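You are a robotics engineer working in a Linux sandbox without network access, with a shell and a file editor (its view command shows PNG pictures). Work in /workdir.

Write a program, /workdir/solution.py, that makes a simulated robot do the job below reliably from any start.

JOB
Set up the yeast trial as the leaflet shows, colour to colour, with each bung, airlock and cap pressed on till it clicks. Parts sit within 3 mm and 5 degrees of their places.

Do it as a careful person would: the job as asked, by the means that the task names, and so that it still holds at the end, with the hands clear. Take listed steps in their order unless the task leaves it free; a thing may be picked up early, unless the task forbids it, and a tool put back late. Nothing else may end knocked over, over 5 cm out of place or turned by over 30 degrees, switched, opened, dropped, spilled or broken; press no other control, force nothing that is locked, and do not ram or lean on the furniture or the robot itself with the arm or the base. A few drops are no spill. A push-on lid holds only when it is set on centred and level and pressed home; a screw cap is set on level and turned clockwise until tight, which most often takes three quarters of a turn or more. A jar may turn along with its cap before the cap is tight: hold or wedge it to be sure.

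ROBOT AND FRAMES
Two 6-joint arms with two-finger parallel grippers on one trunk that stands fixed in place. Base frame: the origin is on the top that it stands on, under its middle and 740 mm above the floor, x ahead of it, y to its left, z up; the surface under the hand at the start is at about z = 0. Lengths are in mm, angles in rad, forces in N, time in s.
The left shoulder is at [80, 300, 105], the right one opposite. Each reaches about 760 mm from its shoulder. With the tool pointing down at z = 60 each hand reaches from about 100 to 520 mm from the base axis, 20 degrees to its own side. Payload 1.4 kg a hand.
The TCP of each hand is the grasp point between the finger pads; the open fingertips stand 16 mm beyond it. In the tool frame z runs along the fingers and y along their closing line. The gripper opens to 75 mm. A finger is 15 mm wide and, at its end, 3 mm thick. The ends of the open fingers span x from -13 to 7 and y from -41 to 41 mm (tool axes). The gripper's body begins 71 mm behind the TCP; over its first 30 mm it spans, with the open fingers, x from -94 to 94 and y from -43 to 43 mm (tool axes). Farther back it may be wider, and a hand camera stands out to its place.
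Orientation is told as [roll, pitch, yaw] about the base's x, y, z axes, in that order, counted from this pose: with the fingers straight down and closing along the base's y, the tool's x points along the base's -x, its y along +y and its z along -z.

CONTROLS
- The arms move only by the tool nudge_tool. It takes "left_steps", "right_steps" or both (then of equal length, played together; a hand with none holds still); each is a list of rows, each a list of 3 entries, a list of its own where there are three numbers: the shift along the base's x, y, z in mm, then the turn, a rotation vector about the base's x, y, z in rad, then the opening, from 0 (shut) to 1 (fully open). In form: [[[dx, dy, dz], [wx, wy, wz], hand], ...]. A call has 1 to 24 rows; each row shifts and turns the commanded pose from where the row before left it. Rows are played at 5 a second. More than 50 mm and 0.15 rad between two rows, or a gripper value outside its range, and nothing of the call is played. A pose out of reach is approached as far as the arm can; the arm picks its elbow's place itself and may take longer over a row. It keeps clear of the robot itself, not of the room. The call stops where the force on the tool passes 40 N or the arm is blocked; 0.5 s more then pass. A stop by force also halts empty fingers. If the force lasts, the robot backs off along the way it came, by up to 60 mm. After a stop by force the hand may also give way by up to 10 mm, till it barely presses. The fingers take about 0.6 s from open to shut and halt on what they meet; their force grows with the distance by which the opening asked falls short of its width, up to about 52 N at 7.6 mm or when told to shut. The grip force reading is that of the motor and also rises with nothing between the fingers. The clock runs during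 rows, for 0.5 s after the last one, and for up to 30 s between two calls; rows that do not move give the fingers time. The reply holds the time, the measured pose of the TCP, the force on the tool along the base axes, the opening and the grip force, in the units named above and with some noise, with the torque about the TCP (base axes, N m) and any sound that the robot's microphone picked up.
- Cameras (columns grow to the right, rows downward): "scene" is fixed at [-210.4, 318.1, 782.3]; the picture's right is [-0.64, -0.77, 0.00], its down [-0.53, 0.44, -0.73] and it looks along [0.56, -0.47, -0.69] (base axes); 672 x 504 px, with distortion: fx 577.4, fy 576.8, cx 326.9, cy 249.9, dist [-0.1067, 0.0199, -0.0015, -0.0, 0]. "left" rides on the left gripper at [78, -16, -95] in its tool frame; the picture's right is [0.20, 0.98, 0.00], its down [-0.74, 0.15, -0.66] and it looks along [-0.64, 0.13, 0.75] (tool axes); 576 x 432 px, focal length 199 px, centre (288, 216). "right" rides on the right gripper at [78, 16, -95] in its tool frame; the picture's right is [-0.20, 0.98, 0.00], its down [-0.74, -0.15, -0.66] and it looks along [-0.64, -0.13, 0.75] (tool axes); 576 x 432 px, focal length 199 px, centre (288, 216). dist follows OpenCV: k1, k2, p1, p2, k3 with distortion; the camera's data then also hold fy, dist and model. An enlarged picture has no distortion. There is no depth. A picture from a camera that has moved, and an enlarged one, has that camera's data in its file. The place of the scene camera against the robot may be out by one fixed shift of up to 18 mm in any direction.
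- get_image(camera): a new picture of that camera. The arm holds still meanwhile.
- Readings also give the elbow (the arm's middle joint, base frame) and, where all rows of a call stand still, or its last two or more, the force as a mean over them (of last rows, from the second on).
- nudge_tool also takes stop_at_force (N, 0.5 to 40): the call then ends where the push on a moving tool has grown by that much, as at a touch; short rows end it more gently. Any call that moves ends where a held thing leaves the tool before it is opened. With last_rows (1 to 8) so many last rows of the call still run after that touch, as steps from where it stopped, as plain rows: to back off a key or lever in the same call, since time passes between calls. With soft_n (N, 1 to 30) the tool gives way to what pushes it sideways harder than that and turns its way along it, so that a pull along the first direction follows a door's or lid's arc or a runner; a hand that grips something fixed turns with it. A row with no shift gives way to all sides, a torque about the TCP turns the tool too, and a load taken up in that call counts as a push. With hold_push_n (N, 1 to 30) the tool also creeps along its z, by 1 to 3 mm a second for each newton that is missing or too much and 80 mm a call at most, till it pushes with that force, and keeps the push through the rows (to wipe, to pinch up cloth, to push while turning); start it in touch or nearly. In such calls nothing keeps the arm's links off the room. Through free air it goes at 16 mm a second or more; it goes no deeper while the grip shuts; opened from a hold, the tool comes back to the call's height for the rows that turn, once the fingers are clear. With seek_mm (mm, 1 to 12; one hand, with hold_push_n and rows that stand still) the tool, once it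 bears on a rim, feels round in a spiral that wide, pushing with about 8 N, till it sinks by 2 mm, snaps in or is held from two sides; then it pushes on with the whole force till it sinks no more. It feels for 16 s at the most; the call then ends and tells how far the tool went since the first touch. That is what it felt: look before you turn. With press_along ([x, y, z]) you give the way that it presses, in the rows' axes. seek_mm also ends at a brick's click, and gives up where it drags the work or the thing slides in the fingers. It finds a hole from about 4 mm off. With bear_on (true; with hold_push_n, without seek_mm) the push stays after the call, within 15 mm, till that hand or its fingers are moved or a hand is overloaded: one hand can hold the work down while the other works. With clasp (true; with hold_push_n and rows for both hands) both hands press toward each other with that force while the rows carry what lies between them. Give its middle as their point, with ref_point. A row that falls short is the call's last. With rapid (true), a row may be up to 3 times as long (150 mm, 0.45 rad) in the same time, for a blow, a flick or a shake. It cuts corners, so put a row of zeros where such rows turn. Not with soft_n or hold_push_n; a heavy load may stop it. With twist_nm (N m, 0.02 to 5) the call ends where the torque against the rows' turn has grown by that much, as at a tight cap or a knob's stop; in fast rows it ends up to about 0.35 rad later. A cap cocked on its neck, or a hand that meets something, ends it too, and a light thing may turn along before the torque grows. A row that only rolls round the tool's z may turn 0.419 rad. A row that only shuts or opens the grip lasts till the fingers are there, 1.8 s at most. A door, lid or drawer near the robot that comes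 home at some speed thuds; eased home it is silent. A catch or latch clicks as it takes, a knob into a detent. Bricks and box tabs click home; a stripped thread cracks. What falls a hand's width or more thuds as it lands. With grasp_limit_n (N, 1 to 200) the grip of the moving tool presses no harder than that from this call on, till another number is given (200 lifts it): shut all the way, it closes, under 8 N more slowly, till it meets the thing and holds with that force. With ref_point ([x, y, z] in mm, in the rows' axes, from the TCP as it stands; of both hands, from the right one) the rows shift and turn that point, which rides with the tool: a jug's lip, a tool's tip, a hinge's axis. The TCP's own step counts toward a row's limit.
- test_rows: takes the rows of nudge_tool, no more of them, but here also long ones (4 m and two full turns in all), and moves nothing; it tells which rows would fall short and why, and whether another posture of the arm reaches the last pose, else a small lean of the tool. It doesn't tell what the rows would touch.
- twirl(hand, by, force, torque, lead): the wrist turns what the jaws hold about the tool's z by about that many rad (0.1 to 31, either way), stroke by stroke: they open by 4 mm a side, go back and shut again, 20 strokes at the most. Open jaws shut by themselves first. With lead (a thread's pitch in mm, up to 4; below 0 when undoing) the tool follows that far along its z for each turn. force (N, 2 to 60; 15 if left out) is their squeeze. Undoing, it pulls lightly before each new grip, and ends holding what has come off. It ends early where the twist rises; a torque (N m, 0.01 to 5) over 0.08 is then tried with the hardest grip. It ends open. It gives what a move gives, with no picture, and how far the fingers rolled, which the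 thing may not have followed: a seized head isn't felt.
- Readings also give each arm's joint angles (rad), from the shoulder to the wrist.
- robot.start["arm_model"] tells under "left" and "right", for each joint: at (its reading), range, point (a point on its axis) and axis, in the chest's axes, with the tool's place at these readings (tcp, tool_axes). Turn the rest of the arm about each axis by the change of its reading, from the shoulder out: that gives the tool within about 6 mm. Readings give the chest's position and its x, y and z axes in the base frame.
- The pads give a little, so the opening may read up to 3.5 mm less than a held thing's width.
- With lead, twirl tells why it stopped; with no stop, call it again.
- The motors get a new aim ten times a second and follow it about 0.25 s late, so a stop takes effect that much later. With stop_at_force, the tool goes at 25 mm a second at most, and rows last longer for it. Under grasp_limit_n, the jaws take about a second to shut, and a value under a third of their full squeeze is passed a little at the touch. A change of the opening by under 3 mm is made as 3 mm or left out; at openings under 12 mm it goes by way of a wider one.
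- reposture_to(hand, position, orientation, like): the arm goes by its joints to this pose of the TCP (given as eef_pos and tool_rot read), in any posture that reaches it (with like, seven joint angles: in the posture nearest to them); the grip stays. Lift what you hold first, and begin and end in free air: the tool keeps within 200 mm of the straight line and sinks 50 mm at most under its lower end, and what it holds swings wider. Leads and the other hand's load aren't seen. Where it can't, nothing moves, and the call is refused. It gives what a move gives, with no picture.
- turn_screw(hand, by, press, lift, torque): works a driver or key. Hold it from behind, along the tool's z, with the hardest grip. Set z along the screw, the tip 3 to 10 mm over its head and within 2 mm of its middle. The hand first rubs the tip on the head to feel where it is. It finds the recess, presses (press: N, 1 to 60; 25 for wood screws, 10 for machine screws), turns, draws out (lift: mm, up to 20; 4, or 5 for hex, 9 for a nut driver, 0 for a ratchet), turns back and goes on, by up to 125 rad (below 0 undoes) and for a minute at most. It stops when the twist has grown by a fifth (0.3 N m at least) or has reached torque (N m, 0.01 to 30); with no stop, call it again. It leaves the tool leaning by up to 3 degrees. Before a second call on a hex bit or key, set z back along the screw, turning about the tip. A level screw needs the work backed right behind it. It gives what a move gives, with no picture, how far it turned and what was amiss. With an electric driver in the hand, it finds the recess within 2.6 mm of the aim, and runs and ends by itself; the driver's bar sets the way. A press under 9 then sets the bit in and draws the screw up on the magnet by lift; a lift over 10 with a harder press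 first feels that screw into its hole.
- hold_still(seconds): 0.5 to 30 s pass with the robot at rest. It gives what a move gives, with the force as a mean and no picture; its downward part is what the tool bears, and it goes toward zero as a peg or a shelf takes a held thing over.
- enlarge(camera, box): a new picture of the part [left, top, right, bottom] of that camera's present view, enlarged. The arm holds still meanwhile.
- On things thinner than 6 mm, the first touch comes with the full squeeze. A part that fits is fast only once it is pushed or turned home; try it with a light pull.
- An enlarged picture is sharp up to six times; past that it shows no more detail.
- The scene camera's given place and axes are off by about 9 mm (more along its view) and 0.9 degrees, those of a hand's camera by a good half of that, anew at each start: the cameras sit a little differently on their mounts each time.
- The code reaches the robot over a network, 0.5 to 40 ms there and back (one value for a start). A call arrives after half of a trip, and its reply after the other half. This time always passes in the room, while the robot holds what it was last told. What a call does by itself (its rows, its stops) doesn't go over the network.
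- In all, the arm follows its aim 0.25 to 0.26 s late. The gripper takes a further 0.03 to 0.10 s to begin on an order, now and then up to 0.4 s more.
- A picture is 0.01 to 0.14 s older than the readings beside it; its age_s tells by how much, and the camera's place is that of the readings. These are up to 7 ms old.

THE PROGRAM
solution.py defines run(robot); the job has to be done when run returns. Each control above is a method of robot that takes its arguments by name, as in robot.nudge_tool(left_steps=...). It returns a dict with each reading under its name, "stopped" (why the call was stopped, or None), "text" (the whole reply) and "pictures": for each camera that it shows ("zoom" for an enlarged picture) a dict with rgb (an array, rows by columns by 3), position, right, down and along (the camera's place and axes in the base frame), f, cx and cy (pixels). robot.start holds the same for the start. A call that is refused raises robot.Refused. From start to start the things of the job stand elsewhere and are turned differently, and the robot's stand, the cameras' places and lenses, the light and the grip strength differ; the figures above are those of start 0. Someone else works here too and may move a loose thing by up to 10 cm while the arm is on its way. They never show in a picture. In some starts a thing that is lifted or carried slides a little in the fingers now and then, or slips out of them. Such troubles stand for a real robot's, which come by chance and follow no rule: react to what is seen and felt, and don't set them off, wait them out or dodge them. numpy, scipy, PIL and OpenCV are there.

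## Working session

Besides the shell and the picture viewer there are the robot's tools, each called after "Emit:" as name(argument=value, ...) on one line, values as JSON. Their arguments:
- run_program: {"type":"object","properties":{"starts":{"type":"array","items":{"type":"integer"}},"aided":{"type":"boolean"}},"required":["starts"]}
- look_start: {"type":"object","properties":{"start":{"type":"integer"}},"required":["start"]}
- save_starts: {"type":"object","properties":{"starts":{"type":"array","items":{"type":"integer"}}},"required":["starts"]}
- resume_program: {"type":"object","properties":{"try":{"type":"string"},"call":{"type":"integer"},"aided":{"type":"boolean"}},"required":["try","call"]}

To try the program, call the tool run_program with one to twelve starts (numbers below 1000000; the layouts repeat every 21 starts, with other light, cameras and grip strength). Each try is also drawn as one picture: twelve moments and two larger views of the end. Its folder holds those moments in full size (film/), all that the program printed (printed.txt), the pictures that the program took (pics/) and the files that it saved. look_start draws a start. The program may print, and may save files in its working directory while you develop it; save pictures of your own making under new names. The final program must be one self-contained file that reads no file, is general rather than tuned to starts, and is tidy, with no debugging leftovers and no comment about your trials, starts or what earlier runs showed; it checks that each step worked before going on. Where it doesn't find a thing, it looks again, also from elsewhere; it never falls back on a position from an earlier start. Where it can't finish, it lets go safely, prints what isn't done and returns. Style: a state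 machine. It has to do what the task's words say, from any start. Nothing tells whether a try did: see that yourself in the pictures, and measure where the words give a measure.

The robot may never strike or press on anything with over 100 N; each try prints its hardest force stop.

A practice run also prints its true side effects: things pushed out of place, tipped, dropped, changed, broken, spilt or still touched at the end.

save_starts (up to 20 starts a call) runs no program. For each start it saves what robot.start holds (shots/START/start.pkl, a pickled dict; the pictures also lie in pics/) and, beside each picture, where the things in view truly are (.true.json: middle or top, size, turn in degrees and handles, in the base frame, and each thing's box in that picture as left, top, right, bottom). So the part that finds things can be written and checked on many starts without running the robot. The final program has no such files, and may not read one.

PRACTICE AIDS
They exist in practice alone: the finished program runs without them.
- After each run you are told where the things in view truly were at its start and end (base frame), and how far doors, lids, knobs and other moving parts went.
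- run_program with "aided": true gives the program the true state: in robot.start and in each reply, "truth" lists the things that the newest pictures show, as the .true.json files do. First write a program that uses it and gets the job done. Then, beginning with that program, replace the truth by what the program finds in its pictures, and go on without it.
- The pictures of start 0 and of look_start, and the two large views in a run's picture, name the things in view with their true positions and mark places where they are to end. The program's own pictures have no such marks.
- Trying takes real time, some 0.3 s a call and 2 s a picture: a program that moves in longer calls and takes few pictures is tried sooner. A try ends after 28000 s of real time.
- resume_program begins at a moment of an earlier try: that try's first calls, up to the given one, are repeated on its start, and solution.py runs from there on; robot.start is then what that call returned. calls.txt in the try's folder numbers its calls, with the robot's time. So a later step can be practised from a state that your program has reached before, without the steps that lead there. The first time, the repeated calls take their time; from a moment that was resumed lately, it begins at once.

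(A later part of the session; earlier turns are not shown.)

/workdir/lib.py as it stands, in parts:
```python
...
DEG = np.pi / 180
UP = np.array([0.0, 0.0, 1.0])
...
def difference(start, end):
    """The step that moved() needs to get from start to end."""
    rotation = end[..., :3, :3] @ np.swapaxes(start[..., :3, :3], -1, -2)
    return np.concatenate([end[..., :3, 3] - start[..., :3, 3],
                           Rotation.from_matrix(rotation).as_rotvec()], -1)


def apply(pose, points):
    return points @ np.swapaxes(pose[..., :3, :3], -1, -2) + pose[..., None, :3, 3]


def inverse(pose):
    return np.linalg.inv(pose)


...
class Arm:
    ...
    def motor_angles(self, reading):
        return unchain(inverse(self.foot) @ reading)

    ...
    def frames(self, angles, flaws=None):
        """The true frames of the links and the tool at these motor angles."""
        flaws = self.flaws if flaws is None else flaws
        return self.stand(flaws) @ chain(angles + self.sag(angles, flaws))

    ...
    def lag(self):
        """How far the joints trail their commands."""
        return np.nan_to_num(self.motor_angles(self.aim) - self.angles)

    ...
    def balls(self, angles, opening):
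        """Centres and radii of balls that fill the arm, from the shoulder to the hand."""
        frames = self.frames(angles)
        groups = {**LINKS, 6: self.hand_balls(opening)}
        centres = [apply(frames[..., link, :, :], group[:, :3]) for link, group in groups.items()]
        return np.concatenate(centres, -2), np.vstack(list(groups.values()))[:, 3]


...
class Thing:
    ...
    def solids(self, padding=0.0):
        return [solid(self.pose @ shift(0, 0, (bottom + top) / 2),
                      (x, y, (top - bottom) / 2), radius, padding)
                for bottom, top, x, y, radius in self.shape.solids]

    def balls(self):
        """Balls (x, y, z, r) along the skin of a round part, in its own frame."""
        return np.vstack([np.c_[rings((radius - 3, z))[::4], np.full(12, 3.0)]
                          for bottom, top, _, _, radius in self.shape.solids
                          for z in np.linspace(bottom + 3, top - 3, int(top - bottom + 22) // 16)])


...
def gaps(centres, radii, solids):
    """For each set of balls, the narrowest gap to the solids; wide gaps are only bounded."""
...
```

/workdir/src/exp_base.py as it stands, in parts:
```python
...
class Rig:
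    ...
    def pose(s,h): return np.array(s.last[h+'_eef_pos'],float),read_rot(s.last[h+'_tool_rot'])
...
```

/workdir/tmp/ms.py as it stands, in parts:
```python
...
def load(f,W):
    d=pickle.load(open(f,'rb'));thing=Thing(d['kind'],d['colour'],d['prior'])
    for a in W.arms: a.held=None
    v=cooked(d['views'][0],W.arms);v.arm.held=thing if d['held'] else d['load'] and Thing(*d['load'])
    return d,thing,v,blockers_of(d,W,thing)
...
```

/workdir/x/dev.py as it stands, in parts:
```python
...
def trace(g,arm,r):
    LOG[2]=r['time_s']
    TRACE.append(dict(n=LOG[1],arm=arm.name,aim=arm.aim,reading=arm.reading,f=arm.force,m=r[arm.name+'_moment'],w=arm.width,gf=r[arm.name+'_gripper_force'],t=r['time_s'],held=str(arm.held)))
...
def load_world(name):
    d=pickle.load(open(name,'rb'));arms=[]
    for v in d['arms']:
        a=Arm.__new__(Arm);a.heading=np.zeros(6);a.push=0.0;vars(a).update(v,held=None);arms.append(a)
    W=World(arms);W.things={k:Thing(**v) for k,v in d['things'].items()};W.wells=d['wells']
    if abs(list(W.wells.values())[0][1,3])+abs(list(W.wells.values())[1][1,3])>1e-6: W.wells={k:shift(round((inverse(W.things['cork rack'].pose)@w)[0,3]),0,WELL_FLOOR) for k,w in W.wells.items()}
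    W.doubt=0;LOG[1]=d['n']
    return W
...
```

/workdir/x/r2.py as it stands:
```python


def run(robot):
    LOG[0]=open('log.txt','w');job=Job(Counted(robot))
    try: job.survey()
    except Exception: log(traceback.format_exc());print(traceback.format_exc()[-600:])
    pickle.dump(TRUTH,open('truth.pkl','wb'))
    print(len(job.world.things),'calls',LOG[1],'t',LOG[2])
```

```bash
cd /workdir && cat tmp/r2.py | head -8; cat > tmp/c1.py <<'E'
from r2 import *
W=load_world('runs/032_start155/state515.pkl');T=pickle.load(open('runs/032_start155/trace.pkl','rb'))
a=W.arms[0]
for t in T:
    if t['n'] in (522,524,525,526,527,539,540,566,591,592):
        q=a.motor_angles(t['reading']);c,r=a.balls(q[None],63)
        out=[]
        for th in W.things.values():
            g=[gaps(c[:,k:k+1],r[k:k+1],th.solids())[0] for k in range(len(r))]
            if min(g)<25: out.append((str(th),int(np.argmin(g)),round(min(g),1)))
        F=a.frames(q)[2]
        print(t['n'],q/DEG,out,'captop in link2',apply(inverse(F),W.things['yellow cap'].pose[:3,3]+16*UP),t['f'])
E
./py tmp/c1.py
```

```text
from w import *
def real(s):
    W=load_world(glob.glob(f'runs/029_start{s}/state.pkl')[0])
    for a in W.arms: a.angles=a.rest.copy()
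    return W
if __name__=='__main__':
  for s,n in ((113,'yellow airlock'),(113,'red cap'),(116,'blue airlock'),(118,'red airlock'),(19,'yellow airlock'),(19,'red cap'),(123,'yellow airlock')):
    W=real(s) if s>100 else tworld(s);p=W.things[n];print(s,n,p.middle.round(),p.pose[:3,2].round(2))
522 [-35.8  53.  -37.7  34.6  11.6 -11.2] [('cork rack', 151, np.float64(19.3)), ('yellow airlock', 8, np.float64(19.9)), ('yellow cap', 8, np.float64(16.1)), ('blue bottle', 141, np.float64(23.1)), ('blue airlock', 9, np.float64(19.0)), ('blue cap', 70, np.float64(15.0))] captop in link2 [[184.8   9.3   5.9]] [ 1.9 -2.1 -0.2]
524 [-35.8  53.5 -36.3  30.7  11.5 -11.2] [('cork rack', 151, np.float64(15.5)), ('yellow airlock', 8, np.float64(12.7)), ('yellow cap', 8, np.float64(8.7)), ('blue airlock', 9, np.float64(12.7)), ('blue cap', 16, np.float64(11.3))] captop in link2 [[182.8   9.1  13.2]] [-0.9 -0.1  5.7]
525 [-35.8  55.3 -38.3  32.7  11.4 -11.3] [('cork rack', 151, np.float64(12.3)), ('yellow airlock', 8, np.float64(10.7)), ('yellow cap', 8, np.float64(6.6)), ('blue airlock', 9, np.float64(9.7)), ('blue cap', 16, np.float64(10.4))] captop in link2 [[176.3   9.1  17.5]] [-1.8  0.2  7.7]
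526 [-35.7  54.6 -36.3  30.8  11.4 -11.3] [('cork rack', 151, np.float64(9.7)), ('yellow airlock', 8, np.float64(7.2)), ('yellow cap', 8, np.float64(3.0)), ('blue airlock', 9, np.float64(7.3)), ('blue cap', 73, np.float64(10.8))] captop in link2 [[178.1   8.5  20.2]] [-2.2  0.5  7.7]
527 [-35.8  52.9 -35.5  30.4  11.4 -11.1] [('cork rack', 151, np.float64(15.3)), ('yellow airlock', 8, np.float64(12.9)), ('yellow cap', 8, np.float64(9.0)), ('blue airlock', 9, np.float64(13.3)), ('blue cap', 16, np.float64(11.9))] captop in link2 [[184.9   9.1  12.5]] [0.6 0.4 3.8]
539 [-35.7  55.4 -37.8  32.1  11.6 -11.2] [('cork rack', 151, np.float64(9.8)), ('red cap', 4, np.float64(24.8)), ('yellow airlock', 7, np.float64(8.1)), ('yellow cap', 8, np.float64(4.2)), ('blue airlock', 9, np.float64(7.2)), ('blue cap', 73, np.float64(10.1))] captop in link2 [[175.4   8.4  20.2]] [-2.9  1.4  8.5]
540 [-35.8  54.5 -38.4  32.2  11.8 -11.3] [('cork rack', 151, np.float64(16.5)), ('yellow airlock', 8, np.float64(14.4)), ('yellow cap', 8, np.float64(10.3)), ('blue airlock', 9, np.float64(12.7)), ('blue cap', 16, np.float64(12.3))] captop in link2 [[179.3   8.7  12.7]] [-2.7  1.4  8.1]
566 [-35.7  55.1 -37.3  32.5  11.5 -11.2] [('cork rack', 151, np.float64(8.7)), ('yellow airlock', 8, np.float64(8.2)), ('yellow cap', 8, np.float64(4.1)), ('blue airlock', 9, np.float64(7.6)), ('blue cap', 69, np.float64(9.5))] captop in link2 [[176.6   8.6  19.8]] [-2.5  1.1  7.4]
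591 [-35.7  55.5 -37.9  32.2  11.9 -11.4] [('cork rack', 151, np.float64(9.8)), ('red cap', 4, np.float64(24.8)), ('yellow airlock', 7, np.float64(8.2)), ('yellow cap', 8, np.float64(4.3)), ('blue airlock', 9, np.float64(7.1)), ('blue cap', 73, np.float64(9.1))] captop in link2 [[175.3   8.2  20.1]] [-3.3  1.6  8.7]
592 [-35.7  54.5 -38.5  31.9  11.7 -11.4] [('cork rack', 151, np.float64(16.6)), ('yellow airlock', 8, np.float64(14.3)), ('yellow cap', 8, np.float64(10.2)), ('blue airlock', 9, np.float64(12.1)), ('blue cap', 16, np.float64(12.9))] captop in link2 [[179.2   8.1  12.8]] [-2.8  1.7  8.5]
```

```bash
cd /workdir && cat > tmp/c2.py <<'E'
from r2 import *
import glob
for d in sorted(glob.glob('runs/03[12]_start*')):
    try: T=pickle.load(open(d+'/trace.pkl','rb'));W=load_world(d+'/state.pkl')
    except Exception as e: print(d,e);continue
    bad=[];mx=np.zeros(6)
    for t in T:
        a=W.arms[t['arm']=='right'];lag=a.motor_angles(t['aim'])-a.motor_angles(t['reading']);e=difference(t['reading'],t['aim'])
        if not np.abs(lag[:3]).max()<2.5*DEG: bad.append((t['n'],t['arm'][0],(a.motor_angles(t['reading'])/DEG).round().astype(int).tolist(),e[:3].round().astype(int).tolist()))
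        else: mx=np.maximum(mx,np.abs(lag))
    print(d,mx/DEG,len(bad));
    last=-9
    for b in bad:
        if b[0]-last>3: print('    ',b)
        last=b[0]
E
./py tmp/c2.py; sed -n 400,410p runs/032_start157/calls.txt | cut -c1-200
```

```text
runs/031_start128 [ 2.1  2.   2.5 15.2  4.1  7.6] 32
     (6, 'l', [22, -18, -8, 45, -72, 38], [89, 106, -95])
     (17, 'l', [-52, -10, -1, 36, 55, 27], [-3, -42, -2])
     (27, 'l', [-48, 14, -49, 80, 33, 69], [50, 64, 39])
     (50, 'r', [81, -4, -15, 77, -46, -48], [1, -11, 15])
     (59, 'r', [-24, 7, -23, 77, 3, 74], [-1, 9, 0])
     (78, 'r', [-53, -5, 5, 66, 35, -72], [-22, -15, 27])
     (94, 'l', [-52, -9, 2, 54, 8, 27], [5, 5, -31])
     (101, 'l', [-14, -13, 38, 23, 11, -31], [5, 131, 20])
     (123, 'r', [-21, -2, -15, 53, -3, 5], [-224, -136, 67])
     (244, 'l', [29, 3, -10, 66, -4, -36], [29, 9, 24])
     (540, 'l', [-46, 29, -37, 74, 3, -2], [-2, 2, 3])
     (547, 'l', [-46, 27, -29, 68, 3, -2], [-2, 2, 1])
     (558, 'l', [56, -14, -16, 59, 0, 3], [-37, 13, 12])
     (594, 'l', [-29, -5, 19, 61, 1, 55], [-83, -64, -54])
     (606, 'l', [-51, 26, -9, -3, -44, 16], [26, 11, 9])
     (617, 'l', [-43, 40, -10, -34, -69, 1], [-5, 2, -2])
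     (626, 'l', [41, -5, -12, 35, -15, 0], [-201, 36, 7])
     (638, 'r', [28, -25, 29, 12, -28, -60], [-62, 230, -60])
     (657, 'r', [5, -16, 24, 14, -15, -41], [-165, -119, -193])
     (699, 'r', [39, 22, -41, 72, 2, 3], [-32, 17, 2])
     (717, 'r', [43, 19, -39, 75, 3, 2], [-4, 3, 0])
runs/031_start134 [ 2.5  2.4  2.5  9.2  8.3 50.2] 143
     (12, 'l', [-50, -7, -2, 34, 66, 23], [-15, -70, -8])
     (22, 'l', [-48, 14, -49, 80, 33, 68], [51, 65, 38])
     (49, 'r', [81, -3, -16, 77, -46, -48], [1, -12, 13])
     (68, 'r', [39, -17, -7, 61, -16, -3], [-13, -44, -9])
     (73, 'r', [72, -25, -2, 61, -16, 24], [-167, 21, 23])
     (91, 'l', [-2, 0, -35, 74, -39, -35], [89, 104, 70])
     (104, 'l', [-49, -17, -20, 70, 21, 56], [9, -1, 2])
     (125, 'r', [38, -14, 41, 3, 30, 53], [-35, 7, 3])
     (146, 'l', [-12, -7, -16, 76, -24, -47], [-166, -151, 100])
     (155, 'r', [45, -14, 12, 49, 16, 46], [-120, 11, 8])
     (169, 'l', [59, -17, -14, 58, 0, -4], [-19, 12, 5])
     (177, 'r', [7, -14, 28, 14, 71, -62], [-10, 19, 16])
     (182, 'r', [-33, -18, -8, 63, 5, -8], [-111, -127, 51])
     (198, 'l', [-42, -7, -3, 48, 58, 56], [-36, -6, 58])
     (203, 'l', [-33, 20, -44, 60, -5, -29], [141, 60, 40])
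     (231, 'l', [-7, -18, -5, 22, -50, 70], [-175, -156, 43])
     (240, 'r', [-20, -8, -9, 26, 61, -89], [-7, 68, 18])
     (262, 'l', [35, -16, -8, 64, -20, -7], [-132, 166, 55])
     (274, 'r', [27, -16, 50, -18, 44, -95], [-100, 47, -13])
     (289, 'l', [-3, 23, -22, 32, 3, -24], [50, 5, 20])
     (316, 'r', [-4, -1, 46, -5, -33, -3], [57, 189, 92])
     (321, 'r', [33, -15, 39, 51, -4, 12], [2, -51, 88])
     (330, 'l', [7, -10, -47, 63, 53, 61], [-3, 0, -3])
     (356, 'l', [-63, 38, -15, 12, 5, 6], [-43, 26, -35])
     (364, 'l', [25, -3, -12, 45, 2, 0], [-228, 101, 63])
     (397, 'r', [-56, -16, -13, 55, -1, 1], [-38, -8, 8])
     (455, 'l', [-28, 21, -14, 41, -1, 5], [4, 1, 6])
     (459, 'l', [-28, 21, -14, 42, -1, 5], [4, 1, 5])
     (473, 'l', [-56, 8, 10, 31, -2, 6], [0, -4, 6])
     (479, 'l', [-54, 5, 6, 39, -8, 12], [-3, 2, -1])
     (489, 'l', [-28, 21, -15, 43, -1, 4], [5, 2, 7])
     (494, 'l', [-28, 21, -13, 41, -1, 4], [7, 2, 6])
     (502, 'l', [-28, 21, -13, 41, -1, 4], [7, 3, 5])
     (506, 'l', [-28, 21, -13, 41, -1, 4], [8, 4, 4])
     (512, 'l', [-56, 7, 12, 30, -2, 6], [5, -1, 6])
     (528, 'l', [-28, 22, -17, 44, -1, 5], [8, 2, 6])
     (549, 'l', [-57, 9, 5, 37, -1, 5], [8, 3, 3])
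     (588, 'l', [-58, 9, 4, 37, 0, 5], [10, 7, 2])
     (620, 'l', [-28, 20, -13, 40, 0, 4], [15, 12, 3])
     (701, 'r', [-5, 1, 12, 39, 36, -59], [18, -28, 4])
     (761, 'l', [-51, 3, 4, 40, -2, 4], [-34, -33, -16])
     (818, 'l', [-33, 26, -23, 73, -15, 52], [-14, 13, -26])
     (839, 'l', [-33, 19, -12, 61, -7, 20], [-17, 13, -26])
     (865, 'l', [55, -13, -17, 60, -3, 6], [-48, 14, 15])
     (876, 'r', [18, 13, 11, 14, 41, 21], [-45, 108, 61])
     (896, 'r', [-56, -14, -12, 49, 7, 0], [-70, 0, 3])
     (904, 'l', [54, -13, -17, 58, 1, -1], [-49, 7, 11])
     (910, 'r', [41, -8, 14, 54, -9, -51], [-19, 15, 45])
     (930, 'l', [-39, 0, 0, 39, -11, -18], [-158, -113, -171])
runs/031_start135 [ 2.4  2.3  2.5  4.5  2.8 23.9] 295
     (6, 'l', [22, -19, -8, 44, -72, 38], [88, 105, -95])
     (17, 'l', [-52, -10, -1, 36, 56, 28], [-3, -43, -3])
     (27, 'l', [-49, 14, -50, 80, 34, 69], [52, 65, 38])
     (50, 'r', [82, -2, -16, 76, -45, -43], [9, -26, 21])
     (68, 'r', [-3, -9, -6, 38, -68, -23], [-1, 11, -34])
     (73, 'r', [53, -28, -1, 67, -13, 70], [-7, -1, -21])
     (81, 'l', [1, -7, -11, 59, -43, -12], [-5, -31, -7])
     (88, 'l', [-52, -9, -16, 68, 40, 18], [-5, 0, 35])
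     (102, 'l', [-27, 18, -18, 70, -37, -56], [8, -11, 15])
     (112, 'l', [47, -21, 34, 66, -62, -5], [1, 3, 21])
     (117, 'l', [64, -16, -7, 59, -7, -9], [-22, 13, 54])
     (129, 'r', [89, 8, -11, 74, -32, 0], [-16, -5, 11])
     (134, 'r', [37, -7, -22, 78, 11, 4], [-1, -131, 226])
     (140, 'r', [-24, -7, 43, -18, 37, -17], [-23, 47, 70])
     (224, 'r', [-60, -15, -15, 56, 0, 1], [-19, 3, 3])
     (320, 'l', [43, -13, -15, 55, -1, 2], [-109, 49, 7])
     (364, 'r', [75, 20, -15, 47, -12, 16], [-3, 8, -3])
     (371, 'r', [75, 22, -17, 48, -12, 17], [0, 11, 7])
     (455, 'r', [15, -10, 18, 43, -10, 14], [8, 14, 7])
     (464, 'r', [15, -10, 21, 40, -11, 14], [6, 15, 6])
     (493, 'r', [10, -9, 15, 45, -4, 5], [-2, 16, 3])
     (530, 'r', [50, 0, 11, 41, -7, 10], [-4, 17, 5])
     (831, 'l', [-63, 22, -25, 62, 1, 1], [-1, 4, -5])
     (836, 'l', [-62, 21, -19, 57, 1, 3], [-1, 2, 1])
     (842, 'l', [-63, 21, -19, 57, 1, 3], [-1, 1, 0])
runs/031_start137 [ 2.5  2.4  2.5 14.2  8.1 26.6] 403
     (8, 'l', [38, -22, 2, 50, -25, 58], [58, 9, 0])
     (17, 'l', [-50, 14, -46, 71, -2, -43], [-81, -62, 60])
     (26, 'l', [-33, -2, -5, 29, 32, -104], [18, 60, 3])
     (37, 'r', [-44, -21, -5, 64, 48, -46], [63, 67, -14])
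     (56, 'r', [11, -16, -7, 43, -18, -5], [-70, -313, -10])
     (77, 'r', [57, -17, 27, 26, -39, 60], [-2, 8, 14])
     (105, 'l', [-40, 25, -37, 49, -59, -54], [76, 30, 28])
     (123, 'r', [10, 18, 8, 65, 46, -85], [-114, 25, -34])
     (131, 'r', [-43, -10, -5, 62, 13, -28], [-110, -71, 108])
     (160, 'l', [60, -17, -14, 56, 0, 1], [-18, 4, 0])
     (241, 'r', [-23, -3, -17, 48, -1, 1], [-233, -123, 41])
     (284, 'r', [36, 17, -18, 49, -8, 11], [-63, 107, -36])
     (343, 'r', [67, 33, -18, 25, -1, 2], [11, 14, 10])
     (353, 'r', [67, 34, -19, 24, -2, 3], [6, 9, 1])
     (381, 'r', [11, 1, 5, 37, 22, -18], [10, 9, 11])
     (410, 'r', [13, 4, 12, 28, 20, -17], [17, 12, 12])
     (414, 'r', [13, 4, 12, 27, 20, -17], [16, 12, 11])
     (418, 'r', [13, 4, 12, 28, 20, -17], [18, 13, 12])
     (455, 'r', [12, 4, 13, 26, 21, -16], [19, 15, 11])
     (710, 'r', [28, 54, -53, 78, -2, 41], [1, 4, 14])
     (736, 'r', [23, -23, 46, 9, -18, -26], [-114, 20, -85])
     (795, 'l', [-68, -17, 48, 29, 44, 51], [-1, -14, -1])
     (842, 'l', [-50, 17, -25, 62, 1, -4], [-23, 27, -31])
     (852, 'r', [-10, 5, 39, 75, 65, 19], [1, 5, 15])
     (866, 'l', [3, -12, 14, 48, 2, 35], [-3, -25, 122])
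     (876, 'r', [-27, 9, 37, 80, 71, 35], [2, 4, 14])
     (880, 'r', [24, -14, 32, 31, -14, -97], [3, 24, 69])
     (894, 'l', [34, -17, 42, 48, 41, 49], [28, 34, 34])
     (903, 'l', [0, 13, -35, 70, -31, -33], [85, 106, 92])
     (915, 'r', [-23, -2, 24, 47, -24, -75], [36, 10, 11])
     (923, 'r', [-27, 3, 38, 30, 65, 31], [3, 5, 15])
     (927, 'r', [38, 6, -19, 70, -41, 102], [1, -1, 13])
     (936, 'r', [-1, 1, 3, 65, 39, -76], [30, -5, 19])
     (950, 'l', [-30, -6, -16, 76, -25, -47], [37, -30, 50])
     (954, 'r', [-50, 6, 21, 75, 40, 88], [6, 28, -5])
     (961, 'r', [22, 4, -2, 49, -19, -79], [11, 7, 22])
     (978, 'l', [51, -18, 58, 12, -66, -65], [-8, 1, 19])
     (983, 'l', [40, 36, -35, 76, -35, 86], [9, 10, -15])
     (996, 'r', [-62, -17, 33, 67, -44, -64], [2, 1, 13])
     (1006, 'r', [-20, -13, 44, 55, 57, 49], [1, 4, 14])
     (1012, 'r', [26, 47, -32, 37, -18, 26], [-7, 11, 5])
     (1022, 'r', [31, 5, -13, 59, -1, 1], [1, 3, 12])
     (1035, 'r', [31, 5, -10, 57, 1, -1], [5, 4, 14])
     (1051, 'r', [59, -4, 36, 31, 32, -45], [1, 0, 13])
     (1104, 'r', [32, 17, -33, 76, -2, 0], [2, 0, 9])
     (1146, 'r', [31, 18, -35, 78, -1, 1], [4, -1, 9])
     (1167, 'r', [30, 18, -43, 84, 1, 0], [2, 0, 7])
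     (1175, 'r', [64, 3, 25, 43, 25, -50], [3, 0, 11])
     (1186, 'r', [32, 18, -35, 78, -1, 2], [5, -2, 6])
     (1207, 'r', [31, 19, -44, 86, 0, 0], [3, -2, 8])
     (1230, 'r', [31, 18, -35, 77, 0, -1], [10, 1, 11])
     (1249, 'r', [31, 20, -46, 86, 1, -1], [2, -3, 8])
     (1289, 'r', [31, 18, -42, 84, 0, 0], [4, -4, 11])
     (1293, 'r', [66, 7, 31, 33, 24, -48], [5, 1, 14])
     (1329, 'r', [31, 19, -44, 86, 1, -1], [5, -4, 12])
runs/031_start139 [ 2.5  2.4  2.5 16.  17.3  5.4] 211
     (8, 'l', [61, -28, -5, 77, -53, 74], [14, 10, 8])
     (19, 'l', [-36, -3, -19, 55, 61, -17], [93, -70, -10])
     (31, 'l', [56, -17, -13, 55, -2, -6], [-46, 21, 1])
     (39, 'r', [12, -7, -19, 67, 5, 72], [28, 21, 25])
     (53, 'r', [79, -3, -16, 73, -50, -43], [-11, -11, 6])
     (65, 'r', [46, 7, -12, 61, -24, -33], [2, -57, 27])
     (79, 'r', [-22, 6, 34, 7, 35, 59], [-1, -7, 13])
     (99, 'l', [-27, -15, 22, 4, -36, -41], [-53, -11, 51])
     (104, 'l', [19, 19, 4, -21, -73, 62], [27, 25, 13])
     (109, 'r', [-5, 55, -44, 29, -3, 11], [10, 16, -14])
     (121, 'r', [50, 15, 9, 8, -27, 27], [-230, 64, -107])
     (129, 'r', [37, 51, -56, 79, -26, 90], [-10, -42, -51])
     (139, 'r', [32, 19, -3, 67, 2, -5], [-111, 7, -57])
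     (243, 'r', [36, 18, -22, 49, 2, 0], [-115, 146, -51])
     (318, 'r', [59, 27, -18, 41, -1, 5], [8, 12, 6])
     (359, 'r', [58, 28, -19, 42, -1, 5], [7, 13, 5])
     (363, 'r', [59, 30, -17, 34, -1, 5], [4, 8, -1])
     (373, 'r', [59, 29, -17, 36, -2, 4], [5, 9, -3])
     (401, 'r', [59, 27, -19, 42, -1, 5], [10, 14, 4])
     (442, 'r', [58, 26, -17, 41, -1, 4], [10, 17, 4])
     (483, 'r', [59, 26, -16, 41, -1, 5], [10, 18, 5])
     (508, 'r', [20, 8, 3, 38, -3, 5], [16, 13, 8])
     (540, 'r', [19, 8, 1, 41, -1, 4], [17, 15, 7])
     (681, 'l', [-60, -10, 36, 7, -5, -35], [100, 45, 64])
     (700, 'l', [43, -15, -5, 36, 7, 1], [-116, 8, 2])
runs/031_start142 [1.2 1.4 2.1 9.9 2.4 2.9] 27
     (8, 'l', [38, -22, 2, 50, -24, 58], [57, 10, 0])
     (17, 'l', [-36, -3, -20, 55, 61, -18], [92, -69, -12])
     (30, 'l', [22, -13, -9, 44, -22, -30], [-214, 224, 0])
     (38, 'r', [-36, -19, -9, 54, 14, -15], [56, 120, -34])
     (52, 'r', [45, -12, -10, 72, -37, -27], [11, 16, 36])
     (84, 'l', [10, 2, 37, 35, -64, -31], [39, 4, 24])
     (89, 'l', [-32, 10, -19, 75, -46, 57], [-21, -52, -29])
     (98, 'l', [-66, -9, 28, 19, 17, -38], [34, -23, 18])
     (130, 'l', [45, -11, -15, 54, 1, -1], [-106, 31, 19])
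     (192, 'r', [50, 11, -2, 35, -2, 6], [-24, 52, -8])
     (211, 'r', [12, -18, 17, 49, -23, 31], [-10, -11, -15])
     (253, 'r', [-48, -13, -13, 53, 1, -1], [-92, -28, 18])
     (263, 'r', [43, 6, -3, 38, 1, 4], [-68, 74, -24])
     (298, 'r', [52, 13, -3, 34, -1, 5], [-17, 34, 4])
     (400, 'r', [18, -13, 7, 45, -24, 34], [-46, -60, -62])
     (424, 'r', [52, 14, -3, 29, -1, 4], [-23, 20, -5])
     (467, 'r', [52, 13, -3, 34, -1, 7], [-14, 31, -4])
     (484, 'r', [13, -16, 17, 50, -24, 30], [-10, -13, -2])
     (583, 'r', [29, 7, 16, 11, -32, 59], [-165, 15, 81])
     (603, 'r', [36, 13, -11, 4, -49, 38], [-58, -108, -278])
     (617, 'r', [27, 22, -34, 69, 21, -56], [-281, 126, -180])
     (626, 'r', [2, -12, -14, 51, 10, -59], [-228, -285, -5])
     (638, 'l', [-70, 22, -11, 20, 36, -9], [30, -35, 27])
     (658, 'l', [0, 3, -17, 19, 33, 7], [-316, 190, -37])
     (669, 'r', [4, 6, -8, 52, 3, 11], [-108, 160, 53])
runs/031_start144 [ 2.5  2.5  2.5  8.7 11.8 32.9] 88
     (10, 'l', [-30, 14, -40, 69, 31, 23], [-7, 13, 2])
     (28, 'l', [60, 4, -37, 65, -44, -31], [-38, 49, 83])
     (48, 'r', [81, -4, -15, 77, -46, -48], [2, -11, 14])
     (57, 'r', [-23, -3, -18, 75, 20, 61], [2, 9, 7])
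     (64, 'r', [18, -21, -4, 42, -19, -47], [-18, 34, -17])
     (69, 'r', [52, 20, -42, 60, 0, 62], [-27, 30, 3])
     (74, 'r', [-55, -18, -13, 58, 0, 6], [-39, -32, 7])
     (89, 'l', [-21, 0, -31, 69, -7, -20], [67, 134, 123])
     (96, 'l', [-30, 0, -23, 56, 39, 44], [3, -3, 55])
     (103, 'l', [-78, -27, 12, 58, 60, 35], [6, 16, 20])
     (111, 'r', [-14, -29, 3, 61, -10, -39], [1, -26, -2])
     (121, 'r', [45, 7, -28, 76, -41, -81], [18, -6, 18])
     (131, 'r', [-20, -20, 43, -43, 71, -34], [10, -166, -26])
     (148, 'r', [-58, -11, -2, 43, 30, 10], [-111, 16, 186])
     (175, 'l', [53, -15, -18, 60, -2, 11], [-46, 25, -3])
     (195, 'r', [-42, -6, -18, 58, 0, -2], [-126, -36, 40])
     (217, 'l', [50, -15, -9, 50, 0, 1], [-79, 16, 25])
     (421, 'r', [-27, -4, -19, 54, -1, 1], [-200, -104, 37])
     (425, 'l', [-9, 1, -2, 69, -14, 50], [57, -13, 13])
     (444, 'r', [36, 16, -22, 50, 2, -3], [-199, 196, -68])
     (605, 'r', [-27, -2, -21, 54, -1, 1], [-210, -99, 35])
     (649, 'l', [51, -18, -7, 48, -6, 2], [-81, 30, 12])
     (663, 'r', [1, -9, 13, 57, 0, -1], [-2, 4, 4])
     (705, 'r', [4, 1, 7, 65, -13, 32], [-11, 7, -8])
     (720, 'r', [39, -19, 39, 65, -18, 73], [-11, 2, 0])
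     (732, 'r', [19, 4, 1, 66, -6, 16], [-7, 4, -4])
     (741, 'r', [-60, -16, -15, 58, -3, 2], [-7, -2, 2])
     (753, 'l', [-57, 27, -11, 13, 38, -36], [-69, -69, 43])
     (775, 'l', [7, 1, -11, 25, 30, 2], [-298, 142, 21])
     (783, 'r', [-51, 25, 13, 17, 21, -30], [-8, 2, -1])
     (789, 'r', [-33, 2, 12, 61, 41, 68], [-25, 57, 40])
     (822, 'r', [2, -4, -9, 73, -1, 0], [-10, 3, 0])
     (833, 'r', [2, -7, 1, 66, -2, 0], [-16, 3, -6])
     (850, 'r', [6, 3, -17, 70, 3, -10], [-42, 58, -2])
runs/031_start145 [ 2.   2.4  2.5 13.5  6.5 12.3] 104
     (6, 'l', [22, -19, -8, 45, -71, 38], [89, 105, -94])
     (17, 'l', [-52, -10, -1, 36, 56, 28], [-4, -42, -3])
     (27, 'l', [-48, 14, -49, 79, 34, 69], [49, 65, 38])
     (50, 'r', [81, -4, -16, 77, -46, -48], [2, -11, 12])
     (69, 'r', [39, -17, -7, 61, -17, -4], [-12, -42, -9])
     (74, 'r', [73, -25, -3, 61, -17, 25], [-163, 21, 22])
     (92, 'l', [-22, 0, -30, 69, -7, -20], [68, 136, 126])
     (102, 'l', [53, -7, 8, 70, -36, -18], [12, 50, 21])
     (108, 'l', [-36, -18, 22, -4, 4, 49], [-15, 25, 74])
     (117, 'l', [-67, -12, 17, 46, -28, -73], [-12, -5, -3])
     (126, 'r', [-10, 0, 34, -4, 26, -61], [15, 9, 23])
     (140, 'r', [61, -12, 14, 71, -45, 16], [0, 1, 8])
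     (145, 'r', [17, 55, -55, 37, -7, 17], [17, -47, -69])
     (158, 'r', [-11, -14, 39, 15, 25, -15], [64, -43, 74])
     (164, 'r', [8, 65, -58, 41, 14, -12], [4, 2, -2])
     (173, 'r', [22, -14, 47, -8, -33, -14], [-72, 132, 145])
     (197, 'r', [7, 56, -59, 50, 15, -13], [-1, 1, 3])
     (206, 'r', [44, -5, 20, 6, -64, -45], [5, 15, 59])
     (218, 'r', [8, 56, -42, 31, 15, -12], [2, 0, -3])
     (226, 'r', [30, -11, 20, 57, -21, -30], [-6, 0, 58])
     (236, 'r', [8, 51, -60, 54, 10, -8], [-2, 0, 2])
     (241, 'r', [25, -18, 19, 61, -11, -2], [4, 38, 153])
< truncated lines 265-353 >
...])
     (454, 'r', [-35, 23, -6, 62, 34, 30], [144, -77, -57])
     (485, 'r', [-47, 6, 15, 50, -23, 49], [-50, -21, -24])
     (495, 'r', [-17, -6, -19, 82, 2, -2], [37, 84, -34])
     (517, 'r', [1, -3, -3, 66, 2, -5], [-9, -4, -5])
     (522, 'r', [1, -4, 1, 63, 2, -5], [-39, -5, -19])
     (529, 'r', [-2, -4, -14, 78, 9, -16], [-2, -3, -1])
     (536, 'r', [5, -1, 15, 1, 6, 78], [-278, 298, 10])
     (541, 'r', [3, -12, -1, 48, -35, -73], [-117, -78, -224])
     (551, 'r', [-16, -3, 31, 38, -11, 35], [7, 0, 3])
     (563, 'r', [14, 2, -18, 75, 4, -5], [-9, 12, -2])
     (571, 'r', [17, -4, -6, 68, 5, -6], [-3, -3, -3])
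     (607, 'r', [-1, 10, -37, 78, 68, -90], [-218, 36, -332])
     (617, 'r', [54, -13, 25, 74, 11, 36], [92, -2, -51])
     (627, 'r', [42, -16, 12, 9, 57, -6], [128, -338, -118])
     (650, 'r', [-62, -16, -17, 59, 0, 0], [-4, -2, -7])
runs/032_start152 [ 1.9  2.5  2.4 14.1 21.9 25.7] 44
     (6, 'l', [29, -20, -6, 53, -47, 16], [87, 24, -45])
     (17, 'l', [-48, -6, -6, 33, 65, 18], [-23, -71, -25])
     (27, 'l', [-48, 15, -52, 80, 33, 69], [48, 65, 34])
     (51, 'r', [90, 0, -18, 74, -58, -34], [-4, -2, 8])
     (68, 'r', [-21, -13, 32, 71, -19, -45], [-47, -44, 32])
     (100, 'l', [-85, 0, -8, 63, 18, 51], [-7, -16, 11])
     (109, 'r', [56, -1, 7, 38, 1, 2], [-64, 38, -18])
     (166, 'r', [-31, -15, 20, 53, 37, 41], [1, -9, 50])
     (239, 'r', [0, 0, -6, 73, 8, -20], [-6, -1, -18])
     (306, 'l', [-44, 26, -11, 26, 28, -14], [-134, -182, 41])
     (318, 'r', [15, -14, 25, -2, 43, 58], [-20, 8, 12])
     (324, 'r', [-54, -16, -17, 61, -1, 2], [-40, -31, 7])
     (332, 'l', [56, -12, -17, 55, 1, 2], [-45, -8, 2])
     (340, 'r', [-23, 51, -63, 74, 14, -46], [-140, 52, 97])
     (356, 'r', [55, 20, -5, 66, 2, -52], [-22, 90, -50])
     (364, 'r', [13, 3, -17, 60, 1, -33], [-248, -348, 108])
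     (451, 'l', [38, -15, -5, 57, -3, 14], [-114, 82, 70])
     (496, 'r', [28, 2, 23, -31, -18, -46], [-192, 40, -86])
     (514, 'r', [72, -10, 66, -76, -77, -10], [-7, -2, -4])
     (527, 'r', [42, -19, -1, 75, -10, 15], [113, -139, -6])
     (532, 'r', [41, 8, -25, 80, 3, 40], [125, 101, 29])
     (550, 'r', [27, 11, -29, 73, -12, 27], [-50, 40, -8])
     (588, 'r', [18, -15, -6, 76, 7, -11], [59, -83, -12])
runs/032_start154 [ 2.   1.8  2.3 12.8 21.6  6.3] 38
     (6, 'l', [29, -20, -6, 52, -47, 16], [87, 24, -44])
     (17, 'l', [-48, -7, -5, 33, 65, 17], [-22, -74, -24])
     (27, 'l', [-48, 13, -49, 79, 33, 69], [49, 65, 38])
     (51, 'r', [90, 0, -18, 73, -58, -35], [-6, -2, 9])
     (68, 'r', [-32, 39, -50, 68, 12, -65], [34, -38, -6])
     (76, 'r', [54, 13, -19, 64, -14, -37], [-33, -26, 8])
     (81, 'r', [-20, -1, 17, 50, 15, 67], [-138, -274, -16])
     (106, 'l', [-40, -1, 37, -43, -46, 47], [4, 10, 9])
     (183, 'l', [31, -4, -17, 50, -1, 1], [-199, 80, 31])
     (220, 'r', [49, 56, -60, 70, 1, 5], [1, 3, -1])
     (250, 'l', [-11, 42, -32, 48, -26, 35], [-7, -45, -21])
     (260, 'l', [-50, 27, -26, 53, -3, 4], [-2, -14, 6])
     (274, 'l', [-43, 44, -49, 74, -38, 57], [-5, 4, 0])
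     (283, 'l', [55, -14, -15, 57, -3, 4], [-53, 14, 16])
     (295, 'r', [-30, -3, 10, 80, 2, 8], [9, -124, -6])
     (310, 'r', [8, -18, 28, 29, -37, -31], [-31, 82, 22])
     (330, 'r', [42, -25, 30, 56, -20, -36], [-81, -45, -96])
     (340, 'r', [75, -17, 38, 26, -46, -20], [96, -40, 79])
     (360, 'r', [-7, -29, 32, 37, -49, -45], [-120, 36, -183])
     (371, 'r', [-7, -20, 42, 28, -35, -12], [36, 244, 111])
     (391, 'r', [16, 4, -32, 76, -22, 19], [77, -384, -252])
     (401, 'r', [10, -1, -17, 58, 1, -9], [-78, 138, -42])
     (433, 'r', [-7, -1, -10, 59, 2, -12], [-63, 58, 1])
     (463, 'r', [-2, -1, -14, 67, -11, -5], [-39, 151, -11])
runs/032_start155 [ 2.5  2.4  2.4 15.5 14.4 17.4] 119
     (10, 'l', [-45, 12, -58, 74, 33, -44], [-21, -42, 70])
     (19, 'l', [-60, -16, -2, 43, 39, 26], [50, 11, -7])
     (29, 'l', [35, -25, -9, 65, -24, 53], [96, 60, -42])
     (43, 'r', [16, 15, -42, 76, -32, -16], [12, -94, 24])
     (51, 'r', [-35, -15, -8, 28, 33, 6], [22, 7, -52])
     (77, 'r', [-8, -12, 48, 0, 57, -66], [-18, -5, -27])
     (105, 'l', [-72, -19, 23, 14, 63, 44], [-6, 41, 55])
     (120, 'l', [-52, 35, -36, 41, -7, 9], [-68, -79, -144])
     (128, 'l', [9, 0, -12, 43, -2, 4], [-284, 216, 76])
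     (143, 'r', [-8, 18, -6, 58, 13, -21], [-32, -3, -80])
     (151, 'r', [52, -8, 14, 38, -3, -4], [-138, 9, -34])
     (178, 'r', [-57, -16, -13, 56, 0, 0], [-34, -10, 9])
     (205, 'l', [46, -8, -24, 43, -19, -2], [-158, 50, -65])
     (217, 'r', [37, -5, -11, 48, 32, -7], [94, 68, -166])
     (231, 'r', [-52, -15, -10, 49, 4, -2], [-79, -12, 15])
     (263, 'l', [38, -8, -20, 70, -7, 20], [-116, 89, 51])
     (301, 'r', [-57, -14, -17, 60, -1, 2], [-30, -10, 9])
     (337, 'l', [51, -12, -19, 61, -1, 2], [-62, 27, 10])
     (349, 'r', [24, 20, 4, -4, 56, -9], [-59, 35, 21])
     (374, 'r', [-57, -14, -12, 50, 7, 0], [-66, 1, 3])
     (389, 'l', [-30, 10, 14, -21, 47, 59], [-240, -125, -61])
     (423, 'l', [-44, 10, -45, 76, -34, -104], [251, 128, -208])
     (445, 'l', [-41, 8, -31, 74, -28, -73], [194, -2, -278])
     (455, 'l', [-34, 22, -41, 67, -24, -13], [8, 84, -38])
     (487, 'r', [52, 10, -30, 72, -6, 10], [2, 54, -35])
     (518, 'l', [-38, 10, -25, 53, 7, -7], [128, -71, -229])
     (527, 'l', [-36, 53, -35, 30, 11, -11], [-3, 10, -46])
     (540, 'l', [-36, 54, -38, 32, 12, -11], [-8, 8, -45])
     (545, 'l', [10, 8, -35, 53, 0, 0], [-293, 205, 1])
     (554, 'r', [-53, -14, -10, 52, -1, -14], [-54, 5, 32])
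     (568, 'l', [-36, 55, -37, 32, 12, -11], [-4, 6, -31])
     (572, 'l', [-5, 14, -40, 66, 6, -7], [-290, 306, 57])
     (581, 'l', [-37, 20, -40, 61, 7, -7], [107, -57, -229])
     (592, 'l', [-36, 55, -38, 32, 12, -11], [-8, 9, -46])
     (597, 'l', [-6, 5, -29, 58, 5, -5], [-272, 317, 39])
     (614, 'l', [-31, 37, -46, 33, 40, 79], [41, 56, -23])
     (625, 'r', [39, -14, 33, 46, -11, -47], [22, 15, 1])
     (630, 'r', [-52, -17, -10, 53, -5, -13], [-38, -5, 14])
     (640, 'l', [-36, 55, -38, 33, 11, -11], [-4, 4, -30])
     (647, 'l', [-45, 28, -42, 53, 8, -15], [-240, 646, 121])
     (652, 'r', [-2, 3, 2, 51, 18, -71], [14, 7, 3])
     (664, 'l', [-30, -7, 15, -2, 37, -88], [-44, -107, -7])
     (672, 'l', [59, -14, -15, 55, 1, 7], [-24, -11, 1])
     (683, 'r', [64, -20, 68, -23, -56, -100], [7, 6, -1])
     (701, 'l', [-15, 27, -55, 60, 23, 46], [-24, 42, 100])
     (721, 'r', [-25, -8, 9, 74, -9, -103], [6, 9, -3])
     (725, 'r', [5, -1, 36, -2, -14, 26], [-10, 167, 34])
     (747, 'l', [-36, 55, -38, 32, 12, -11], [-5, 4, -30])
     (760, 'l', [-36, 54, -37, 31, 11, -11], [-6, 9, -46])
     (772, 'l', [-36, 55, -37, 32, 11, -11], [-3, 6, -30])
     (778, 'l', [-34, -11, -12, -37, -12, 18], [-116, 482, -310])
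     (785, 'r', [34, -6, 26, 14, -12, -52], [-14, 40, 33])
     (799, 'l', [-52, -11, -31, 71, 50, -76], [-21, 10, 17])
     (803, 'r', [-20, -13, 39, 44, 39, 99], [8, 12, -1])
     (818, 'l', [84, -17, 11, 70, 18, 28], [-55, -7, 9])
     (823, 'l', [33, 2, -12, 51, -5, -79], [-97, -243, -119])
     (830, 'l', [13, 24, -66, 63, -29, -93], [-2, 3, 1])
     (837, 'l', [-80, -16, 0, 61, 42, -76], [-41, -21, -3])
     (845, 'r', [-53, 1, 23, 83, 68, 70], [6, 10, -1])
     (851, 'r', [-66, -11, 20, 48, -20, 92], [2, 12, -5])
     (873, 'l', [-36, 55, -38, 32, 11, -11], [-3, 8, -31])
     (878, 'l', [-8, 11, -24, 25, -24, 10], [-353, 412, 1])
runs/032_start157 [ 2.3  2.   2.5 11.2 21.4 20.8] 208
     (6, 'l', [30, -20, -6, 53, -47, 17], [87, 24, -44])
     (13, 'l', [-22, 8, -46, 72, 18, -38], [11, -9, 59])
     (20, 'l', [-61, -9, -7, 29, 69, 9], [21, -14, -51])
     (30, 'l', [34, 14, -55, 78, -45, -82], [-126, 208, 42])
     (82, 'l', [43, -5, 37, 76, -57, -65], [-2, -18, 0])
     (95, 'l', [-21, 36, -54, 75, -73, -37], [-3, 0, 0])
     (103, 'l', [55, -17, -11, 54, 4, 4], [-32, 3, 14])
     (138, 'r', [0, -12, 7, 60, 1, -4], [4, 94, -46])
     (284, 'r', [-10, 6, 19, 50, -33, -48], [31, 368, 118])
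     (305, 'r', [18, 16, -36, 54, -48, 14], [-121, -384, -278])
     (311, 'r', [-49, 59, -52, 74, -4, 43], [-2, -2, -3])
     (315, 'r', [-49, 61, -67, 87, -4, 43], [-5, 4, 1])
     (336, 'r', [14, 14, -5, 17, -34, -51], [-28, -132, -197])
     (347, 'r', [-24, -6, 28, 1, 52, -23], [-93, 55, 22])
     (376, 'r', [-12, 0, -24, 57, 15, 1], [-76, 223, -102])
     (397, 'r', [-53, -29, 47, 75, 27, -88], [-8, 12, -7])
     (534, 'r', [24, 0, -25, 79, -20, -1], [-2, 19, -62])
     (647, 'l', [-8, 19, -1, 57, -9, 60], [50, 52, 21])
     (654, 'l', [-12, 48, -48, 61, 17, 24], [20, 8, -1])
     (660, 'r', [-43, 1, -3, 88, 8, 117], [87, 27, 187])
     (684, 'r', [-80, 8, 37, -24, 68, 14], [-67, 45, 6])
runs/032_start159 [ 2.2  2.2  2.5 10.3 21.5  7.7] 30
     (6, 'l', [29, -20, -6, 53, -47, 17], [87, 23, -44])
     (13, 'l', [-22, 9, -48, 73, 18, -38], [10, -8, 58])
     (20, 'l', [-60, -8, -8, 30, 69, 9], [19, -13, -52])
     (30, 'l', [34, 14, -54, 78, -46, -83], [-126, 208, 42])
     (68, 'r', [-27, 5, -38, 61, 40, -24], [-9, 33, 164])
     (75, 'r', [-93, -6, 34, 36, 53, -36], [-38, -36, 15])
     (86, 'r', [-59, -16, -13, 55, -3, 4], [-21, 0, 7])
     (91, 'l', [22, -11, 49, 19, -58, 34], [47, -52, 51])
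     (110, 'l', [59, -13, -15, 60, -6, -8], [-48, 14, 22])
     (145, 'r', [-42, 2, -17, 68, 11, -12], [27, 324, -79])
     (170, 'r', [9, 6, -4, 50, -5, 9], [-94, -46, -8])
     (248, 'r', [-9, -19, 35, 68, 18, -67], [-11, -47, -19])
     (279, 'r', [-22, 14, 3, 61, -10, 87], [-63, -19, -35])
     (289, 'r', [-21, -1, 35, 1, -41, 53], [-50, 328, 103])
     (315, 'r', [-10, -10, 20, 1, -60, 16], [-93, -157, -235])
     (326, 'r', [-27, 17, -9, 53, -3, 60], [-101, 368, 79])
     (350, 'r', [-42, -26, 41, 45, 0, 0], [-73, -41, -35])
     (361, 'r', [-44, -9, 19, 73, 46, 73], [41, 62, 15])
     (382, 'r', [-24, 13, -4, 58, 4, 17], [95, -3, -78])
     (421, 'r', [-2, 30, -27, 65, 11, -55], [-57, 24, -72])
     (429, 'r', [-5, 38, -13, 72, 30, -100], [-9, -3, 1])
     (484, 'r', [-60, -18, -14, 58, -3, 1], [-5, -8, 3])
runs/032_start161 [ 2.   2.   2.3 15.7  4.9 17.4] 140
     (8, 'l', [25, -18, -23, 72, -27, 19], [80, 130, -66])
     (17, 'l', [-45, 13, -61, 75, 33, -43], [-22, -43, 69])
     (26, 'l', [-61, -8, -7, 11, 50, 17], [9, 57, -88])
     (43, 'r', [-4, -23, -5, 41, 3, -30], [12, 10, -74])
     (51, 'r', [59, 7, -31, 64, -12, -21], [-18, -11, 35])
     (58, 'r', [19, -24, 5, 14, -67, -26], [63, 22, -61])
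     (74, 'r', [-40, -7, 47, -1, 8, -13], [55, 65, 157])
     (81, 'r', [9, 44, -68, 66, 57, 79], [-72, 336, -189])
     (99, 'l', [-49, 0, 7, 46, 18, 42], [15, -42, -33])
     (133, 'l', [47, -13, -13, 53, 1, -1], [-92, 23, 14])
     (160, 'l', [-4, 39, -28, 19, -45, 21], [-5, -46, -19])
     (170, 'l', [-8, -11, -11, 50, 39, -18], [-42, -546, -179])
     (185, 'l', [24, -4, -13, 41, 14, -6], [-226, 81, 31])
     (198, 'r', [23, 15, -22, 73, -12, 8], [-55, -17, -20])
     (266, 'r', [5, -8, 8, 57, -7, 10], [-13, -13, -2])
     (298, 'r', [1, -19, 25, 16, -54, 11], [-40, 134, -41])
     (320, 'r', [-19, -3, 16, 49, -28, -20], [-127, -101, -90])
     (330, 'r', [-64, 16, 6, 43, -31, 43], [169, 500, 142])
     (355, 'r', [61, -12, 19, -3, -73, -1], [152, -445, -260])
     (368, 'r', [22, 6, 7, 3, -34, 11], [-199, 88, -8])
     (392, 'r', [18, 24, -50, 78, 1, -6], [-106, -522, -212])
     (403, 'r', [11, -3, -20, 79, -1, -3], [5, 141, -34])
     (422, 'r', [-1, 21, -5, 53, 20, -49], [3, 21, -30])
     (432, 'r', [-11, 2, -17, 66, 16, -5], [-62, 31, -15])
     (482, 'r', [-95, -38, 58, 59, 30, -79], [1, -10, -22])
     (585, 'r', [-107, -36, 59, 64, 40, -92], [0, -5, -25])
     (605, 'r', [-59, -9, 29, 49, 29, -28], [-19, -18, 36])
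     (620, 'l', [4, -6, 43, -10, -6, 41], [30, -39, -6])
     (631, 'l', [24, 71, -52, -17, -64, 97], [-3, 0, -3])
     (637, 'r', [-61, -11, 39, 75, -58, -60], [0, 13, -15])
     (651, 'r', [-10, -2, -12, 69, 22, 96], [-3, 1, 3])
     (657, 'r', [-95, -29, 43, 68, 34, -85], [-11, 32, -25])
     (663, 'r', [-108, -36, 59, 63, 41, -94], [0, -1, -26])
runs/032_start162 [ 1.8  1.7  2.3 12.5  4.4 31.5] 80
     (19, 'l', [-32, -14, -15, 53, 64, -6], [140, -137, -50])
     (31, 'l', [55, -18, -12, 55, -1, -6], [-49, 25, 3])
     (45, 'r', [6, 12, -39, 62, 16, -58], [79, 75, -20])
     (54, 'r', [87, -26, -19, 69, -46, 47], [101, 16, -8])
     (78, 'r', [-31, -8, 25, 53, 13, -50], [-110, 0, 3])
     (95, 'l', [-28, -20, -7, 64, -18, -71], [11, -4, 51])
     (105, 'l', [-39, -18, 54, -22, -5, -49], [67, 199, 82])
     (133, 'l', [48, -12, -15, 55, -1, 1], [-89, 25, 14])
     (146, 'r', [11, -21, 18, 57, 11, -19], [40, -70, -16])
     (222, 'r', [56, 36, -33, 72, -9, 19], [-75, 53, -40])
     (234, 'r', [30, 21, -23, 67, -10, 10], [-64, -84, 17])
     (256, 'r', [23, 22, -33, 74, 10, 7], [57, 15, -139])
     (298, 'r', [-4, -24, 29, 25, -28, 2], [-32, 203, 3])
     (322, 'r', [0, -26, 35, -2, -59, -10], [-77, -64, -217])
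     (335, 'r', [6, 13, 2, 12, -58, -46], [-144, 313, -20])
     (359, 'r', [5, 7, -14, 67, -16, 42], [81, -170, -158])
     (369, 'r', [-28, -8, 26, 6, 50, 15], [-90, 62, 1])
     (394, 'r', [-3, 17, 2, 28, 30, -41], [-42, 21, -72])
     (404, 'r', [-19, -2, -11, 70, -2, -1], [3, 123, 10])
     (433, 'r', [19, 8, -22, 68, -1, -8], [-56, 82, -3])
     (451, 'r', [-37, -11, 10, 76, 11, -53], [-101, 112, -114])
runs/032_start164 [ 2.2  1.9  1.7  9.3 21.   5.1] 35
     (6, 'l', [29, -21, -6, 54, -47, 21], [91, 25, -42])
     (17, 'l', [-48, -7, -5, 33, 65, 18], [-22, -72, -24])
     (27, 'l', [-48, 14, -50, 79, 33, 68], [50, 66, 37])
     (51, 'r', [90, 0, -18, 73, -58, -35], [-4, -2, 7])
     (66, 'r', [60, -14, 0, 44, 36, 50], [-22, 1, 5])
     (86, 'l', [-72, -4, -25, 67, -11, 46], [-52, -36, 43])
     (105, 'l', [-12, 34, -42, 79, -16, 71], [23, 32, -26])
     (122, 'r', [-26, -5, 27, 53, -14, -23], [-38, -105, 41])
     (136, 'r', [50, -11, 29, 25, 37, 12], [-116, -53, 35])
     (164, 'l', [45, -12, -13, 53, -1, 1], [-109, 35, 22])
     (205, 'l', [-38, 22, -49, 66, -1, 4], [-117, -213, -124])
     (221, 'l', [29, -5, -16, 48, -1, 2], [-204, 91, 30])
     (281, 'r', [73, 12, 7, 49, 21, -27], [-39, 41, -26])
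     (292, 'r', [3, -4, -1, 39, 24, -8], [-143, -79, -93])
     (324, 'r', [57, -22, 34, 21, -49, -14], [-13, 21, -1])
     (359, 'r', [-34, -18, 33, 62, -38, -54], [159, 323, 71])
     (379, 'r', [28, 8, -2, 45, -21, -77], [-73, -117, -158])
     (389, 'r', [-64, 21, 9, 58, 61, -70], [-6, 261, 165])
     (410, 'r', [-40, -4, 36, 83, 84, 63], [-1, 4, 1])
     (423, 'r', [-5, 9, -18, 70, 1, -2], [-114, 127, 18])
     (452, 'r', [-5, 23, -28, 62, -21, -70], [-192, 328, 19])
     (479, 'r', [37, -14, -6, 81, -9, 15], [51, -129, -13])
400 744.5 s enlarge
401 746.1 s nudge_tool
402 746.1 s enlarge
403 747.2 s nudge_tool
404 747.9 s nudge_tool
405 748.7 s nudge_tool
406 749.4 s nudge_tool
407 754.0 s nudge_tool
408 755.3 s nudge_tool
409 756.9 s nudge_tool
410 757.9 s nudge_tool
```

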